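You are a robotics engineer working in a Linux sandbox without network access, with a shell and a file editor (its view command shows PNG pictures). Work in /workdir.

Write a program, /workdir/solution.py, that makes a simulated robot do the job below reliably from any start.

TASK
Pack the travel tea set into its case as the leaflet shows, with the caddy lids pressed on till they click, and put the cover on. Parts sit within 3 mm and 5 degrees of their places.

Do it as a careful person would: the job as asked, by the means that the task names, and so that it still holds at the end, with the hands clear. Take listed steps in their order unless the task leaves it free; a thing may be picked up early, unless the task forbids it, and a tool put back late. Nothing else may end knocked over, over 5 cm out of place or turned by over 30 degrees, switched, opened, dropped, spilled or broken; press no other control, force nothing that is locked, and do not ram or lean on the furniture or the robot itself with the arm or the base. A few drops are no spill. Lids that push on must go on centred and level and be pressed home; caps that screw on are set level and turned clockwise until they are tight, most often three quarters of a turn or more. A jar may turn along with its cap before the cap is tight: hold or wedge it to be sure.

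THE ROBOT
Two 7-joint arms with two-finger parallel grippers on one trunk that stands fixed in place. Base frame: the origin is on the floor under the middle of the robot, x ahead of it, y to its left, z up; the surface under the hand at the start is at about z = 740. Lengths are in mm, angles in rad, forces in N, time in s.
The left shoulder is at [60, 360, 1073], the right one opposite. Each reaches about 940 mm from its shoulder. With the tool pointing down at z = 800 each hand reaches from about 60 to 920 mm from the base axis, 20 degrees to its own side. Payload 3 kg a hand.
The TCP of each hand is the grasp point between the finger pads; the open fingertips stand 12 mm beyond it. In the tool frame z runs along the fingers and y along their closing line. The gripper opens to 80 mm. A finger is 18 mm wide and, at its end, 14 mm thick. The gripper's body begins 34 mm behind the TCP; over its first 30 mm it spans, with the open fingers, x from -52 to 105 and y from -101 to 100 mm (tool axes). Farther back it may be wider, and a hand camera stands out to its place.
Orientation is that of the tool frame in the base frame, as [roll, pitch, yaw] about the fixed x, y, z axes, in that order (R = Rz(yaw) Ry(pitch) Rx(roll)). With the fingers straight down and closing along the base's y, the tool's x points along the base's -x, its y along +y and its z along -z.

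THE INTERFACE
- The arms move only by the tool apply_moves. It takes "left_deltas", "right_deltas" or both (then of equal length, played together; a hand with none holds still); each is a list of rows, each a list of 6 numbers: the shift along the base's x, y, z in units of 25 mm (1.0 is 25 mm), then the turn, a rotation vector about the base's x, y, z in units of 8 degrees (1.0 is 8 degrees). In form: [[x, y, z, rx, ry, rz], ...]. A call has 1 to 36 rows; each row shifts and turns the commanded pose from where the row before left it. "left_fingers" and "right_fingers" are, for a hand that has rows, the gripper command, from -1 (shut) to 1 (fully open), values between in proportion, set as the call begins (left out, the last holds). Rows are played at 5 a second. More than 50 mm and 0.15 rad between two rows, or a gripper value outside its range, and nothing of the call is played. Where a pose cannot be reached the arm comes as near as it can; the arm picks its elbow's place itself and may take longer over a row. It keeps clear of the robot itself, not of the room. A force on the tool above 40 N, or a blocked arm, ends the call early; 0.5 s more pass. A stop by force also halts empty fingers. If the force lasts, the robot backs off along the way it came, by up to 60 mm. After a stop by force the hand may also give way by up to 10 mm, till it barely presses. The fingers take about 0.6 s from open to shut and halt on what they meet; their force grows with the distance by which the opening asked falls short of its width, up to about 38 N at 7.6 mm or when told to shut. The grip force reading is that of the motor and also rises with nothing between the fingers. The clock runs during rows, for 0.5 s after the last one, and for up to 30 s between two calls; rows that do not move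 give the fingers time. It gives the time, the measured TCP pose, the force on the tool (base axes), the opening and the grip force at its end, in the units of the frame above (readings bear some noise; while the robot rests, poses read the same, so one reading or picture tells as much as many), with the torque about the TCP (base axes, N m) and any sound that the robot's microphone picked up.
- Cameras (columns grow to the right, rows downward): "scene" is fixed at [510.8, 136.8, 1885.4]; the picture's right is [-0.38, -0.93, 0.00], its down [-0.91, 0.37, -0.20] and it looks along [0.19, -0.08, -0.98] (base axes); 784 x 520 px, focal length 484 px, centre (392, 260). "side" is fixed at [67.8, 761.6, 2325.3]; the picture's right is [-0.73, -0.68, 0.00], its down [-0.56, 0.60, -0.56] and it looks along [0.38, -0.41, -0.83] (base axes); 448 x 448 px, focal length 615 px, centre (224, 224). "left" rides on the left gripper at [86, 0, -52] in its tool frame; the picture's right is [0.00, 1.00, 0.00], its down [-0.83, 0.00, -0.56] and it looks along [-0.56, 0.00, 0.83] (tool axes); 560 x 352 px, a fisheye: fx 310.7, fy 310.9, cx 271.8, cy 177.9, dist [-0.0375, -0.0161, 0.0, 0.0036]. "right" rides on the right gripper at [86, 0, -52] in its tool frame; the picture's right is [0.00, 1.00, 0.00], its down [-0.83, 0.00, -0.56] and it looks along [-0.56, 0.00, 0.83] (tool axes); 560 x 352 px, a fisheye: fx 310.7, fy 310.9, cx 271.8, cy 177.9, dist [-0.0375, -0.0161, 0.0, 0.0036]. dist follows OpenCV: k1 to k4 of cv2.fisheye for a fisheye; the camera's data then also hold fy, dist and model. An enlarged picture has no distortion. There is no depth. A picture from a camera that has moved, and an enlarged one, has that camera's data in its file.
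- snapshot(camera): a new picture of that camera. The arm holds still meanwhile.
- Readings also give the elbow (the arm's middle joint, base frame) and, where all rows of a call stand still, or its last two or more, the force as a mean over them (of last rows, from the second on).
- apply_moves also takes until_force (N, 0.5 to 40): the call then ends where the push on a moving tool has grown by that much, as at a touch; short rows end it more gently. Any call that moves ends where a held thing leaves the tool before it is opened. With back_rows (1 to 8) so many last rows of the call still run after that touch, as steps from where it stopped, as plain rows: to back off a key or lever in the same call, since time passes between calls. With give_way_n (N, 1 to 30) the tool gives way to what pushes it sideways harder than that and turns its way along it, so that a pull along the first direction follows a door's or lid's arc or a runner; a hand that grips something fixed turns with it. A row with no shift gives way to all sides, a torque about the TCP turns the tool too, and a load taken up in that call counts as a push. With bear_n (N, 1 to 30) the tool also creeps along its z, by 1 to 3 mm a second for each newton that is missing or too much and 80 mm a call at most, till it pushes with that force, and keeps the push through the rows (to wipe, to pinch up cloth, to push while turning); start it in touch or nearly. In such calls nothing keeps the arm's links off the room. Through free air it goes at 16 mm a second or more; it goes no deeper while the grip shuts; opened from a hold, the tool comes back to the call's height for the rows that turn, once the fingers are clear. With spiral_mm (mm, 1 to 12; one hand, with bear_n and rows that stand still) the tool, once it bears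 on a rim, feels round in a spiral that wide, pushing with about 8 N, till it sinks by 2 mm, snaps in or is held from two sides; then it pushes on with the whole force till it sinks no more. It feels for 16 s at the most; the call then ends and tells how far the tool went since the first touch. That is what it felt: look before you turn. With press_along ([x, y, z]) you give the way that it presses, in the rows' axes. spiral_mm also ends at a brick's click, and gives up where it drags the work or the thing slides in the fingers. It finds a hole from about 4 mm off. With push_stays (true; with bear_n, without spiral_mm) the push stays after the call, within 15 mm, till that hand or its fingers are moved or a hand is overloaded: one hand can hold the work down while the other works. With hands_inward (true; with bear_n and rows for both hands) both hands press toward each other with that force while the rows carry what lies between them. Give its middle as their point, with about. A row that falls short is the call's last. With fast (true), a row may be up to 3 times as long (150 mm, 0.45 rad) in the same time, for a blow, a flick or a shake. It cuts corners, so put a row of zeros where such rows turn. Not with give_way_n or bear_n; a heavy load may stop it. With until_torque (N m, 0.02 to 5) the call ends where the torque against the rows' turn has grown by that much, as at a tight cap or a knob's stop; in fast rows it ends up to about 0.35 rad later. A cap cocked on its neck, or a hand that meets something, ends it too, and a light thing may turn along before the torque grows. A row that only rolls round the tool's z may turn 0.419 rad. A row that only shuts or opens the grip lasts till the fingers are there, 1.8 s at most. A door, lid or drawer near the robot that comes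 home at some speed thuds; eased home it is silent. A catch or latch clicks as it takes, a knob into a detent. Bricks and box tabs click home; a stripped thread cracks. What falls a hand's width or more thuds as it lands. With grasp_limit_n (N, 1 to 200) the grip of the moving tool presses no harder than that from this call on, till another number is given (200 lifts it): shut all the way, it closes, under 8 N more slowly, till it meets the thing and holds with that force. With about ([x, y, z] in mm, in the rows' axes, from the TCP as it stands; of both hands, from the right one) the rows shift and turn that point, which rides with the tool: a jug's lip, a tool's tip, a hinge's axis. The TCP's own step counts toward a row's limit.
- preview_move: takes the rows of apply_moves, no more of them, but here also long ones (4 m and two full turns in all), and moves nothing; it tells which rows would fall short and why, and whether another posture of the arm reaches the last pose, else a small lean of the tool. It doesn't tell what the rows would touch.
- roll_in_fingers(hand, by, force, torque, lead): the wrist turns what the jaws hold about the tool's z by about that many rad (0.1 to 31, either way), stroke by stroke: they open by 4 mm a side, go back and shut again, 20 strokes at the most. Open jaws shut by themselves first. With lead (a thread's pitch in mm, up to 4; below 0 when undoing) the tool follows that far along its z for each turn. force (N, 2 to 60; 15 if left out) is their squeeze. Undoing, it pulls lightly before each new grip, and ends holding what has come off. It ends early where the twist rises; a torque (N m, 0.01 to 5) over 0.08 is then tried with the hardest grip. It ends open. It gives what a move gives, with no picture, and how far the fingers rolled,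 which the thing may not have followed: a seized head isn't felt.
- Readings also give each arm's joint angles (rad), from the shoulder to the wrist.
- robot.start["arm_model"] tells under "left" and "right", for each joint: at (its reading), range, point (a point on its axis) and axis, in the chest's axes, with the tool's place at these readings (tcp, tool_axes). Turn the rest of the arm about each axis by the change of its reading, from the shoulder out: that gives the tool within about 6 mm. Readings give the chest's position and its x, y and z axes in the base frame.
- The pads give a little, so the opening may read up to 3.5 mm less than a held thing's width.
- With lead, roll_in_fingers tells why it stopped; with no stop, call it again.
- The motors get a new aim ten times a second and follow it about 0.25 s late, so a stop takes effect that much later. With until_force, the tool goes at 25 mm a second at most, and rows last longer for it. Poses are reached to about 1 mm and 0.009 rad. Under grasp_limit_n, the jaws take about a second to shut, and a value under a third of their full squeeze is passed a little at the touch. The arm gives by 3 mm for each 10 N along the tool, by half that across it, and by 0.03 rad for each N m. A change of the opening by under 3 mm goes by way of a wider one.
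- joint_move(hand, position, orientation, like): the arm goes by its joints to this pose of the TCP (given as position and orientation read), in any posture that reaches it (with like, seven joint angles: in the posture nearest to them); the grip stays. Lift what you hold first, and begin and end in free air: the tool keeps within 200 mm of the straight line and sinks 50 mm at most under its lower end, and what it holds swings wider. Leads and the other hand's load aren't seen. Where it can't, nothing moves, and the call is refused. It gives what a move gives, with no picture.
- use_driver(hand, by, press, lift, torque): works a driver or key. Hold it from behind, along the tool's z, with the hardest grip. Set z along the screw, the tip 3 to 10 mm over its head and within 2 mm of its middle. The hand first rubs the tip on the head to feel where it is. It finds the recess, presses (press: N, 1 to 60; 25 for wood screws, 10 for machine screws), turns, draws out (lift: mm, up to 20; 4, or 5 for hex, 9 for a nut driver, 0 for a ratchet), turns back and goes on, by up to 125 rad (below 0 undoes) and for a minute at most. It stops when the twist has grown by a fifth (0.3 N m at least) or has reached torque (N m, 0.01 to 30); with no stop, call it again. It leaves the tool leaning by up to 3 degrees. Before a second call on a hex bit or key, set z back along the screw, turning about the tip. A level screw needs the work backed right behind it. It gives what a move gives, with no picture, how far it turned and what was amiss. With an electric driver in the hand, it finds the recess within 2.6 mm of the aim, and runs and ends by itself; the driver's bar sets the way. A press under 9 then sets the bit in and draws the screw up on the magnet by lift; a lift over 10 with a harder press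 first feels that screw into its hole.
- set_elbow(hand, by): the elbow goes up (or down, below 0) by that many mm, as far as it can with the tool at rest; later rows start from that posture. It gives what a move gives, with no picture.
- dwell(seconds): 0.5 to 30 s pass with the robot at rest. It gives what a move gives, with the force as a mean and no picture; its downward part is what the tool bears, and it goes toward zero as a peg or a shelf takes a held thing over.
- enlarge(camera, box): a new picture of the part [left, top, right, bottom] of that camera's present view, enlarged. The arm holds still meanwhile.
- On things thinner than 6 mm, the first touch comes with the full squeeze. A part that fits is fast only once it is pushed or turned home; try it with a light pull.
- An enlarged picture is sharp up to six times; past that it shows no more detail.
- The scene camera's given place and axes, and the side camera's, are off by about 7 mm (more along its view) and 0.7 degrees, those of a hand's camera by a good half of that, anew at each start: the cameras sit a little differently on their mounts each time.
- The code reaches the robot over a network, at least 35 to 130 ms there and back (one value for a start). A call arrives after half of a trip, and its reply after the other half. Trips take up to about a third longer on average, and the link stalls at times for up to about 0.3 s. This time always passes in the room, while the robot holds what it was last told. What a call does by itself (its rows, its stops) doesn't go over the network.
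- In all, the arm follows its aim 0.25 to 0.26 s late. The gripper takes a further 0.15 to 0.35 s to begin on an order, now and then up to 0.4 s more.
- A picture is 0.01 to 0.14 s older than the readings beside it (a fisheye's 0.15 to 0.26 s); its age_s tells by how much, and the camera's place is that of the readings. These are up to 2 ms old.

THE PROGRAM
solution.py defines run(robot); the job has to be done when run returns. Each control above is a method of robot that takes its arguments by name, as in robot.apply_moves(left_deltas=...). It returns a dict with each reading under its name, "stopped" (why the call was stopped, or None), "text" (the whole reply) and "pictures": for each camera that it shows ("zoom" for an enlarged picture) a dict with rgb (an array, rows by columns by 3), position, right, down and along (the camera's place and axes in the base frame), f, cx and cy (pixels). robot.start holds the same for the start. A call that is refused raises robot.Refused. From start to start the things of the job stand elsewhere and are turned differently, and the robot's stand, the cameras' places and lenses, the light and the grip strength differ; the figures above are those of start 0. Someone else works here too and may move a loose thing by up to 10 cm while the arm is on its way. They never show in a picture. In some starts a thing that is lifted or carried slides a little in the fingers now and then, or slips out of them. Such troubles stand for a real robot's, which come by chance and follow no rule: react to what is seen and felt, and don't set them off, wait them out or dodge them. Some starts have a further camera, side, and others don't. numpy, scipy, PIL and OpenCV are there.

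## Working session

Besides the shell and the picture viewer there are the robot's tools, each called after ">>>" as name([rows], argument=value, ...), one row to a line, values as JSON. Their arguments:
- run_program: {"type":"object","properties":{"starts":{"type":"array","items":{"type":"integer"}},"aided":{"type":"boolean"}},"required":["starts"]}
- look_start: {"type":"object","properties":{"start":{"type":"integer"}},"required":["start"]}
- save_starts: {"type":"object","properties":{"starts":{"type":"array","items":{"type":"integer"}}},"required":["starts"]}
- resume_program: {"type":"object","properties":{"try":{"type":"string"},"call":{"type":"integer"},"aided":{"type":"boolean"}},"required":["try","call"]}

Start 0 reads:
t: 0.0
left_position: [504.0, 127.2, 1019.4]
left_orientation: [-3.141, 0.0, 3.141]
left_contact_force: [1.3, 0.3, -0.9]
left_ft_torque: [-0.01, 0.03, -0.02]
left_width: 80.0
left_gripper_force: 0.0
left_joint angles: [0.37, -0.077, 0.112, 2.3, 0.01, 0.918, 0.475]
left_elbow: [111.3, 333.7, 1393.4]
right_position: [613.5, -327.8, 1002.8]
right_orientation: [-3.142, 0.0, -3.141]
right_contact_force: [0.6, -0.2, 0.3]
right_ft_torque: [-0.01, 0.01, -0.02]
right_width: 79.8
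right_gripper_force: 0.1
right_joint angles: [0.08, 0.096, -0.023, 2.133, 0.003, 0.913, 0.056]
right_elbow: [170.4, -354.5, 1378.8]
chest position: [-0.0, -0.1, 1073.1]
chest axes: [[1.0, 0.0, 0.0], [0.0, 1.0, 0.0], [0.0, 0.0, 1.0]]
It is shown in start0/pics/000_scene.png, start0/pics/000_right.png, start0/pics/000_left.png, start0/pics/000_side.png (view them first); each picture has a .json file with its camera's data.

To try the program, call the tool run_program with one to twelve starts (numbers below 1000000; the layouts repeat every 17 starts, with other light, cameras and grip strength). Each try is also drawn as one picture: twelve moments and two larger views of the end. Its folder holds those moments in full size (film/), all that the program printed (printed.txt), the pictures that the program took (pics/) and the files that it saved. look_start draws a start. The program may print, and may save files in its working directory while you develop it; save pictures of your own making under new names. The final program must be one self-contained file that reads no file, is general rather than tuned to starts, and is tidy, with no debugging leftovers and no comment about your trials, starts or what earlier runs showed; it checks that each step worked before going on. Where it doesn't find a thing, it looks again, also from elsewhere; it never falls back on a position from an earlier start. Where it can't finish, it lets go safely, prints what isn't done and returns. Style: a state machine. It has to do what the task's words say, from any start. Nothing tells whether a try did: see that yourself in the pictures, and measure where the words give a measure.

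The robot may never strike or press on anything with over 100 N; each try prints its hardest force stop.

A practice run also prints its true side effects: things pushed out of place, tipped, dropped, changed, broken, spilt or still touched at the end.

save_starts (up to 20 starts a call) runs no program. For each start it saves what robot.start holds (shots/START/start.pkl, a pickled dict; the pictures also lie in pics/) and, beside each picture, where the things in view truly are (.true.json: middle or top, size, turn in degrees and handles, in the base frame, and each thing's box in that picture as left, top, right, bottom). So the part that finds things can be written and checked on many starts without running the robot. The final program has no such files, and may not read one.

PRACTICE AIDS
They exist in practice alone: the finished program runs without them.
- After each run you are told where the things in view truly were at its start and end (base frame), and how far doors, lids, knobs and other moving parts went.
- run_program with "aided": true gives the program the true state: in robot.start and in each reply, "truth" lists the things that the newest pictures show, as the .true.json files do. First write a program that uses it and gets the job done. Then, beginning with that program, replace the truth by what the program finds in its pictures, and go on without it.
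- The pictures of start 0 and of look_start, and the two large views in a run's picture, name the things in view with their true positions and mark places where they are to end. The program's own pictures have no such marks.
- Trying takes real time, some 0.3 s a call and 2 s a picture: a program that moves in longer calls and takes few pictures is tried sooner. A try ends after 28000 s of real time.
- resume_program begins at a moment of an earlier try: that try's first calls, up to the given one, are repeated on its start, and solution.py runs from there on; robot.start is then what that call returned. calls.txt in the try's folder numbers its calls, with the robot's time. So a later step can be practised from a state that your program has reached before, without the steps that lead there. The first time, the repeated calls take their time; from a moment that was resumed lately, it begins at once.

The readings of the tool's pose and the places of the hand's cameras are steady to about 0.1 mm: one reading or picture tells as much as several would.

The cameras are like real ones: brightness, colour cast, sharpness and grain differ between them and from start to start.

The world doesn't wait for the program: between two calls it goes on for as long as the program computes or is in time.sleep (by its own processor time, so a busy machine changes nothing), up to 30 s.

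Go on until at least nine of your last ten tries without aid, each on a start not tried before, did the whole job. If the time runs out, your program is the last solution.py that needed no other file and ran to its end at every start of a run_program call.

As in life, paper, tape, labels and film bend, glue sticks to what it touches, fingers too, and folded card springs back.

```bash
cd /workdir; ls -laR . | head -50; cat start0/pics/*.json; nproc; python3 -V; pip list 2>/dev/null
```

```text
.:
total 16
drwxr-xr-x  4 agent agent 4096 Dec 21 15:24 .
drwxr-xr-x 22 root  root  4096 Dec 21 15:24 ..
drwxr-xr-x  2 agent agent 4096 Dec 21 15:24 pics
drwxr-xr-x  3 agent agent 4096 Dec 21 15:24 start0

./pics:
total 8
drwxr-xr-x 2 agent agent 4096 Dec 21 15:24 .
drwxr-xr-x 4 agent agent 4096 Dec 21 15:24 ..

./start0:
total 12
drwxr-xr-x 3 agent agent 4096 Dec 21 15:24 .
drwxr-xr-x 4 agent agent 4096 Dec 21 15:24 ..
drwxr-xr-x 2 agent agent 4096 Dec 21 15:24 pics

./start0/pics:
total 1372
drwxr-xr-x 2 agent agent   4096 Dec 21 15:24 .
drwxr-xr-x 3 agent agent   4096 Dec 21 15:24 ..
-rw-r--r-- 1 agent agent    263 Jan  1  1970 000_left.json
-rw-r--r-- 1 agent agent 260164 Jan  1  1970 000_left.png
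-rw-r--r-- 1 agent agent    269 Jan  1  1970 000_right.json
-rw-r--r-- 1 agent agent 268226 Jan  1  1970 000_right.png
-rw-r--r-- 1 agent agent    197 Jan  1  1970 000_scene.json
-rw-r--r-- 1 agent agent 536265 Jan  1  1970 000_scene.png
-rw-r--r-- 1 agent agent    195 Jan  1  1970 000_side.json
-rw-r--r-- 1 agent agent 307678 Jan  1  1970 000_side.png
{"position": [417.6, 127.0, 1070.8], "right": [0.0001, 1.0, -0.0], "down": [0.8269, -0.0, 0.5624], "along": [0.5624, -0.0001, -0.8269], "f": 310.7, "cx": 271.8, "cy": 177.9, "fy": 310.9, "dist": [-0.0375, -0.0161, 0.0, 0.0036], "model": "fisheye", "age_s": 0.232}{"position": [527.2, -327.7, 1054.8], "right": [0.0005, 1.0, 0.0001], "down": [0.8268, -0.0004, 0.5626], "along": [0.5626, -0.0002, -0.8268], "f": 310.7, "cx": 271.8, "cy": 177.9, "fy": 310.9, "dist": [-0.0375, -0.0161, 0.0, 0.0036], "model": "fisheye", "age_s": 0.227}{"position": [510.8, 136.8, 1885.4], "right": [-0.3772, -0.9261, 0.0], "down": [-0.9065, 0.3693, -0.2047], "along": [0.1895, -0.0772, -0.9788], "f": 483.5, "cx": 392.0, "cy": 260.0, "age_s": 0.046}{"position": [67.8, 761.6, 2325.3], "right": [-0.7312, -0.6821, 0.0], "down": [-0.564, 0.6046, -0.5624], "along": [0.3836, -0.4112, -0.8269], "f": 615.4, "cx": 224.0, "cy": 224.0, "age_s": 0.038}2
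Python 3.13.15
```

View /workdir/start0/pics/000_scene.png

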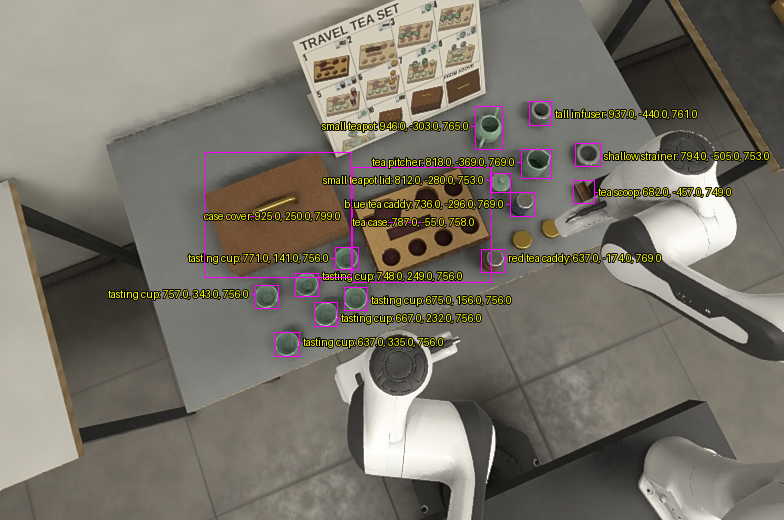

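View /workdir/start0/pics/000_right.png

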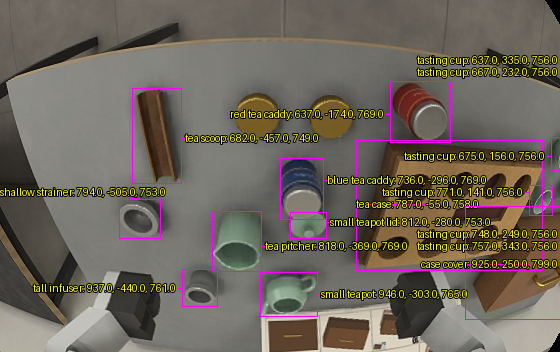

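View /workdir/start0/pics/000_left.png

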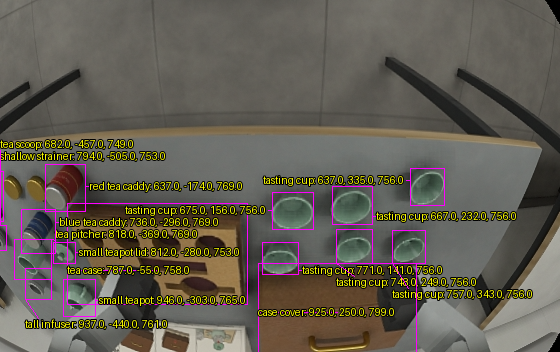

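View /workdir/start0/pics/000_side.png

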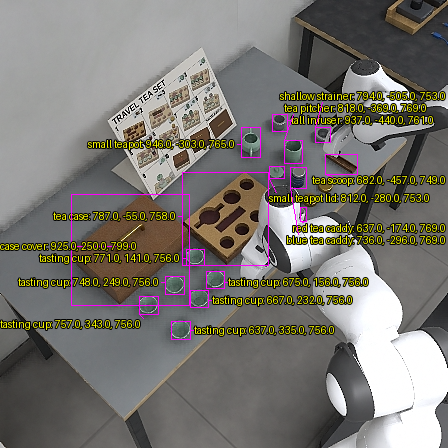

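>>> save_starts(starts=[0,1,2,3,4,5,6,7,8,9,10,11,12,13,14,15,16])

```text
shots/0: start.pkl, pics/000_scene.true.json, pics/000_right.true.json, pics/000_left.true.json, pics/000_side.true.json
shots/1: start.pkl, pics/000_scene.true.json, pics/000_right.true.json, pics/000_left.true.json, pics/000_side.true.json
shots/2: start.pkl, pics/000_scene.true.json, pics/000_right.true.json, pics/000_left.true.json, pics/000_side.true.json
shots/3: start.pkl, pics/000_scene.true.json, pics/000_right.true.json, pics/000_left.true.json, pics/000_side.true.json
shots/4: start.pkl, pics/000_scene.true.json, pics/000_right.true.json, pics/000_left.true.json, pics/000_side.true.json
shots/5: start.pkl, pics/000_scene.true.json, pics/000_right.true.json, pics/000_left.true.json, pics/000_side.true.json
shots/6: start.pkl, pics/000_scene.true.json, pics/000_right.true.json, pics/000_left.true.json, pics/000_side.true.json
shots/7: start.pkl, pics/000_scene.true.json, pics/000_right.true.json, pics/000_left.true.json, pics/000_side.true.json
shots/8: start.pkl, pics/000_scene.true.json, pics/000_right.true.json, pics/000_left.true.json, pics/000_side.true.json
shots/9: start.pkl, pics/000_scene.true.json, pics/000_right.true.json, pics/000_left.true.json, pics/000_side.true.json
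shots/10: start.pkl, pics/000_scene.true.json, pics/000_right.true.json, pics/000_left.true.json, pics/000_side.true.json
shots/11: start.pkl, pics/000_scene.true.json, pics/000_right.true.json, pics/000_left.true.json, pics/000_side.true.json
shots/12: start.pkl, pics/000_scene.true.json, pics/000_right.true.json, pics/000_left.true.json, pics/000_side.true.json
shots/13: start.pkl, pics/000_scene.true.json, pics/000_right.true.json, pics/000_left.true.json, pics/000_side.true.json
shots/14: start.pkl, pics/000_scene.true.json, pics/000_right.true.json, pics/000_left.true.json, pics/000_side.true.json
shots/15: start.pkl, pics/000_scene.true.json, pics/000_right.true.json, pics/000_left.true.json, pics/000_side.true.json
shots/16: start.pkl, pics/000_scene.true.json, pics/000_right.true.json, pics/000_left.true.json, pics/000_side.true.json
```

```bash
cd /workdir; ls -R shots | head -40; python3 -c "
import numpy, scipy, cv2, PIL; print(numpy.__version__, scipy.__version__, cv2.__version__, PIL.__version__)
import importlib
for m in ['matplotlib','sklearn','torch','numba','skimage','mujoco']:
    try:
        importlib.import_module(m); print(m,'ok')
    except Exception as e: print(m,'no')
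"; free -g; which gcc g++ cc
```

```text
shots:
0
1
10
11
12
13
14
15
16
2
3
4
5
6
7
8
9

shots/0:
pics
start.pkl

shots/0/pics:
000_left.json
000_left.png
000_left.true.json
000_right.json
000_right.png
000_right.true.json
000_scene.json
000_scene.png
000_scene.true.json
000_side.json
000_side.png
000_side.true.json

shots/1:
pics
start.pkl
2.3.5 1.16.1 4.12.0 12.3.0
matplotlib no
sklearn no
torch no
numba no
skimage no
mujoco ok
               total        used        free      shared  buff/cache   available
Mem:               3           0           3           0           0           3
Swap:              0           0           0which: no gcc in (/usr/local/sbin:/usr/local/bin:/usr/sbin:/usr/bin:/sbin:/bin)
which: no g++ in (/usr/local/sbin:/usr/local/bin:/usr/sbin:/usr/bin:/sbin:/bin)
which: no cc in (/usr/local/sbin:/usr/local/bin:/usr/sbin:/usr/bin:/sbin:/bin)
```

```bash
cd /workdir; cat shots/0/pics/000_scene.true.json; echo; python3 -c "
import pickle
d=pickle.load(open('shots/0/start.pkl','rb'))
for k,v in d.items():
    if k=='pictures':
        for c,p in v.items(): print(c,{a:(b if a!='rgb' else b.shape) for a,b in p.items()})
    else: print(k,repr(v))
"
```

```text
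{"time_s": 0.0, "things": [{"name": "tea case", "centre": [787.0, -55.0, 758.0], "size": [282.0, 192.0, 36.0], "yaw": -91.0, "tilt": 0, "foot_top_z": [740.0, 776.0], "box": [352, 167, 491, 282]}, {"name": "small teapot", "centre": [946.0, -303.0, 765.0], "size": [116.0, 63.0, 50.0], "yaw": -47.0, "tilt": 0, "foot_top_z": [740.0, 790.0], "box": [475, 106, 502, 149]}, {"name": "tall infuser", "centre": [937.0, -440.0, 761.0], "size": [47.0, 47.0, 43.0], "yaw": -89.0, "tilt": 0, "foot_top_z": [740.0, 783.0], "box": [529, 101, 551, 125]}, {"name": "small teapot lid", "centre": [812.0, -280.0, 753.0], "size": [49.0, 49.0, 26.0], "yaw": -81.0, "tilt": 0, "foot_top_z": [740.0, 766.0], "box": [490, 173, 510, 192]}, {"name": "tea pitcher", "centre": [818.0, -369.0, 769.0], "size": [53.0, 53.0, 58.0], "yaw": -96.0, "tilt": 0, "foot_top_z": [740.0, 798.0], "box": [521, 149, 551, 178]}, {"name": "shallow strainer", "centre": [794.0, -505.0, 753.0], "size": [56.0, 56.0, 27.0], "yaw": -85.0, "tilt": 0, "foot_top_z": [740.0, 767.0], "box": [575, 143, 600, 166]}, {"name": "tasting cup", "centre": [675.0, 156.0, 756.0], "size": [53.0, 53.0, 32.0], "yaw": -106.0, "tilt": 0, "foot_top_z": [740.0, 772.0], "box": [344, 287, 367, 310]}, {"name": "tasting cup", "centre": [667.0, 232.0, 756.0], "size": [53.0, 53.0, 32.0], "yaw": -91.0, "tilt": 0, "foot_top_z": [740.0, 772.0], "box": [314, 302, 337, 326]}, {"name": "tasting cup", "centre": [637.0, 335.0, 756.0], "size": [53.0, 53.0, 32.0], "yaw": -119.0, "tilt": 0, "foot_top_z": [740.0, 772.0], "box": [275, 332, 299, 356]}, {"name": "tasting cup", "centre": [771.0, 141.0, 756.0], "size": [53.0, 53.0, 32.0], "yaw": -77.0, "tilt": 0, "foot_top_z": [740.0, 772.0], "box": [335, 247, 358, 269]}, {"name": "tasting cup", "centre": [748.0, 249.0, 756.0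], "size": [53.0, 53.0, 32.0], "yaw": -73.0, "tilt": 0, "foot_top_z": [740.0, 772.0], "box": [295, 273, 318, 296]}, {"name": "tasting cup", "centre": [757.0, 343.0, 756.0], "size": [53.0, 53.0, 32.0], "yaw": -92.0, "tilt": 0, "foot_top_z": [740.0, 772.0], "box": [255, 285, 278, 308]}, {"name": "red tea caddy", "centre": [637.0, -174.0, 769.0], "size": [44.0, 44.0, 59.0], "yaw": -100.0, "tilt": 0, "foot_top_z": [740.0, 799.0], "box": [481, 249, 504, 272]}, {"name": "blue tea caddy", "centre": [736.0, -296.0, 769.0], "size": [44.0, 44.0, 59.0], "yaw": -114.0, "tilt": 0, "foot_top_z": [740.0, 799.0], "box": [510, 192, 534, 216]}, {"name": "tea scoop", "centre": [682.0, -457.0, 749.0], "size": [110.0, 28.0, 18.0], "yaw": 1.0, "tilt": 0, "foot_top_z": [740.0, 758.0], "box": [573, 180, 594, 203]}, {"name": "case cover", "centre": [925.0, 250.0, 799.0], "size": [282.0, 192.0, 118.0], "yaw": -90.0, "tilt": 0, "foot_top_z": [740.0, 858.0], "handles": [[925.0, 250.0, 850.0]], "box": [204, 152, 351, 277]}]}
stopped None
text 't: 0.0\nleft_position: [504.0, 127.2, 1019.4]\nleft_orientation: [-3.141, 0.0, 3.141]\nleft_contact_force: [1.3, 0.3, -0.9]\nleft_ft_torque: [-0.01, 0.03, -0.02]\nleft_width: 80.0\nleft_gripper_force: 0.0\nleft_joint angles: [0.37, -0.077, 0.112, 2.3, 0.01, 0.918, 0.475]\nleft_elbow: [111.3, 333.7, 1393.4]\nright_position: [613.5, -327.8, 1002.8]\nright_orientation: [-3.142, 0.0, -3.141]\nright_contact_force: [0.6, -0.2, 0.3]\nright_ft_torque: [-0.01, 0.01, -0.02]\nright_width: 79.8\nright_gripper_force: 0.1\nright_joint angles: [0.08, 0.096, -0.023, 2.133, 0.003, 0.913, 0.056]\nright_elbow: [170.4, -354.5, 1378.8]\nchest position: [-0.0, -0.1, 1073.1]\nchest axes: [[1.0, 0.0, 0.0], [0.0, 1.0, 0.0], [0.0, 0.0, 1.0]]'
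t 0.0
left_position [504.0, 127.2, 1019.4]
left_orientation [-3.141, 0.0, 3.141]
left_contact_force [1.3, 0.3, -0.9]
left_ft_torque [-0.01, 0.03, -0.02]
left_width 80.0
left_gripper_force 0.0
left_joint angles [0.37, -0.077, 0.112, 2.3, 0.01, 0.918, 0.475]
left_elbow [111.3, 333.7, 1393.4]
right_position [613.5, -327.8, 1002.8]
right_orientation [-3.142, 0.0, -3.141]
right_contact_force [0.6, -0.2, 0.3]
right_ft_torque [-0.01, 0.01, -0.02]
right_width 79.8
right_gripper_force 0.1
right_joint angles [0.08, 0.096, -0.023, 2.133, 0.003, 0.913, 0.056]
right_elbow [170.4, -354.5, 1378.8]
chest position [-0.0, -0.1, 1073.1]
chest axes [[1.0, 0.0, 0.0], [0.0, 1.0, 0.0], [0.0, 0.0, 1.0]]
scene {'position': array([ 510.8,  136.8, 1885.4]), 'right': array([-0.3772, -0.9261,  0.    ]), 'down': array([-0.9065,  0.3693, -0.2047]), 'along': array([ 0.1895, -0.0772, -0.9788]), 'f': 483.5, 'cx': 392.0, 'cy': 260.0, 'age_s': 0.046, 'rgb': (520, 784, 3)}
right {'position': array([ 527.2, -327.7, 1054.8]), 'right': array([5.e-04, 1.e+00, 1.e-04]), 'down': array([ 8.268e-01, -4.000e-04,  5.626e-01]), 'along': array([ 5.626e-01, -2.000e-04, -8.268e-01]), 'f': 310.7, 'cx': 271.8, 'cy': 177.9, 'fy': 310.9, 'dist': array([-0.0375, -0.0161,  0.    ,  0.0036]), 'model': 'fisheye', 'age_s': 0.227, 'rgb': (352, 560, 3)}
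left {'position': array([ 417.6,  127. , 1070.8]), 'right': array([ 1.e-04,  1.e+00, -0.e+00]), 'down': array([ 0.8269, -0.    ,  0.5624]), 'along': array([ 5.624e-01, -1.000e-04, -8.269e-01]), 'f': 310.7, 'cx': 271.8, 'cy': 177.9, 'fy': 310.9, 'dist': array([-0.0375, -0.0161,  0.    ,  0.0036]), 'model': 'fisheye', 'age_s': 0.232, 'rgb': (352, 560, 3)}
side {'position': array([  67.8,  761.6, 2325.3]), 'right': array([-0.7312, -0.6821,  0.    ]), 'down': array([-0.564 ,  0.6046, -0.5624]), 'along': array([ 0.3836, -0.4112, -0.8269]), 'f': 615.4, 'cx': 224.0, 'cy': 224.0, 'age_s': 0.038, 'rgb': (448, 448, 3)}
arm_model {'left': {'at': [0.37036, -0.07662, 0.1117, 2.30034, 0.01065, 0.91717, 0.47525], 'range': [[-2.86234, 2.86234], [-1.72788, 1.72788], [-2.86234, 2.86234], [0.10472, 3.03687], [-2.86234, 2.86234], [-0.57596, 3.12414], [-3.64774, 2.07694]], 'point': [[60.0, 360.0, 0.0], [60.0, 360.0, 0.0], [37.5, 368.7, 315.1], [110.4, 330.6, 321.3], [425.6, 167.4, 153.4], [425.6, 167.4, 153.4], [503.9, 127.1, 46.4]], 'axis': [[0.0, 0.0, -1.0], [0.362, 0.9322, 0.0], [0.0713, -0.0277, -0.9971], [0.4633, 0.8862, 0.0085], [-0.706, 0.3632, 0.608], [0.4575, 0.8892, 0.0], [-0.0001, 0.0, 1.0]], 'slides': [False, False, False, False, False, False, False], 'tcp': [503.9, 127.1, -53.6], 'tool_axes': [[-1.0, -0.0001, -0.0001], [0.0, 1.0, 0.0], [0.0001, 0.0, -1.0]]}, 'right': {'at': [0.08011, 0.09599, -0.02182, 2.13367, 0.00262, 0.91211, 0.05672], 'range': [[-2.86234, 2.86234], [-1.72788, 1.72788], [-2.86234, 2.86234], [0.10472, 3.03687], [-2.86234, 2.86234], [-0.57596, 3.12414], [-3.64774, 2.07694]], 'point': [[60.0, -360.0, 0.0], [60.0, -360.0, 0.0], [90.2, -357.6, 314.5], [172.2, -352.8, 306.6], [525.7, -332.6, 136.8], [525.7, -332.6, 136.8], [613.6, -327.6, 29.8]], 'axis': [[0.0, 0.0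, 1.0], [-0.08, 0.9968, 0.0], [0.0955, 0.0077, 0.9954], [-0.0582, 0.9983, -0.0021], [0.7895, 0.0448, -0.6122], [-0.0566, 0.9984, 0.0], [-0.0001, 0.0, -1.0]], 'slides': [False, False, False, False, False, False, False], 'tcp': [613.6, -327.6, -70.2], 'tool_axes': [[-1.0, 0.0001, 0.0001], [0.0001, 1.0, 0.0], [-0.0001, 0.0, -1.0]]}}
```

```bash
cd /workdir; mkdir -p tmp; python3 -c "
from PIL import Image
for g in range(3):
    W=Image.new('RGB',(784*2,520*3))
    for i in range(6):
        s=g*6+i
        if s>16: break
        W.paste(Image.open(f'shots/{s}/pics/000_scene.png'),((i%2)*784,(i//2)*520))
    W.save(f'tmp/m{g}.png')
"
```

```text
(no output)
```

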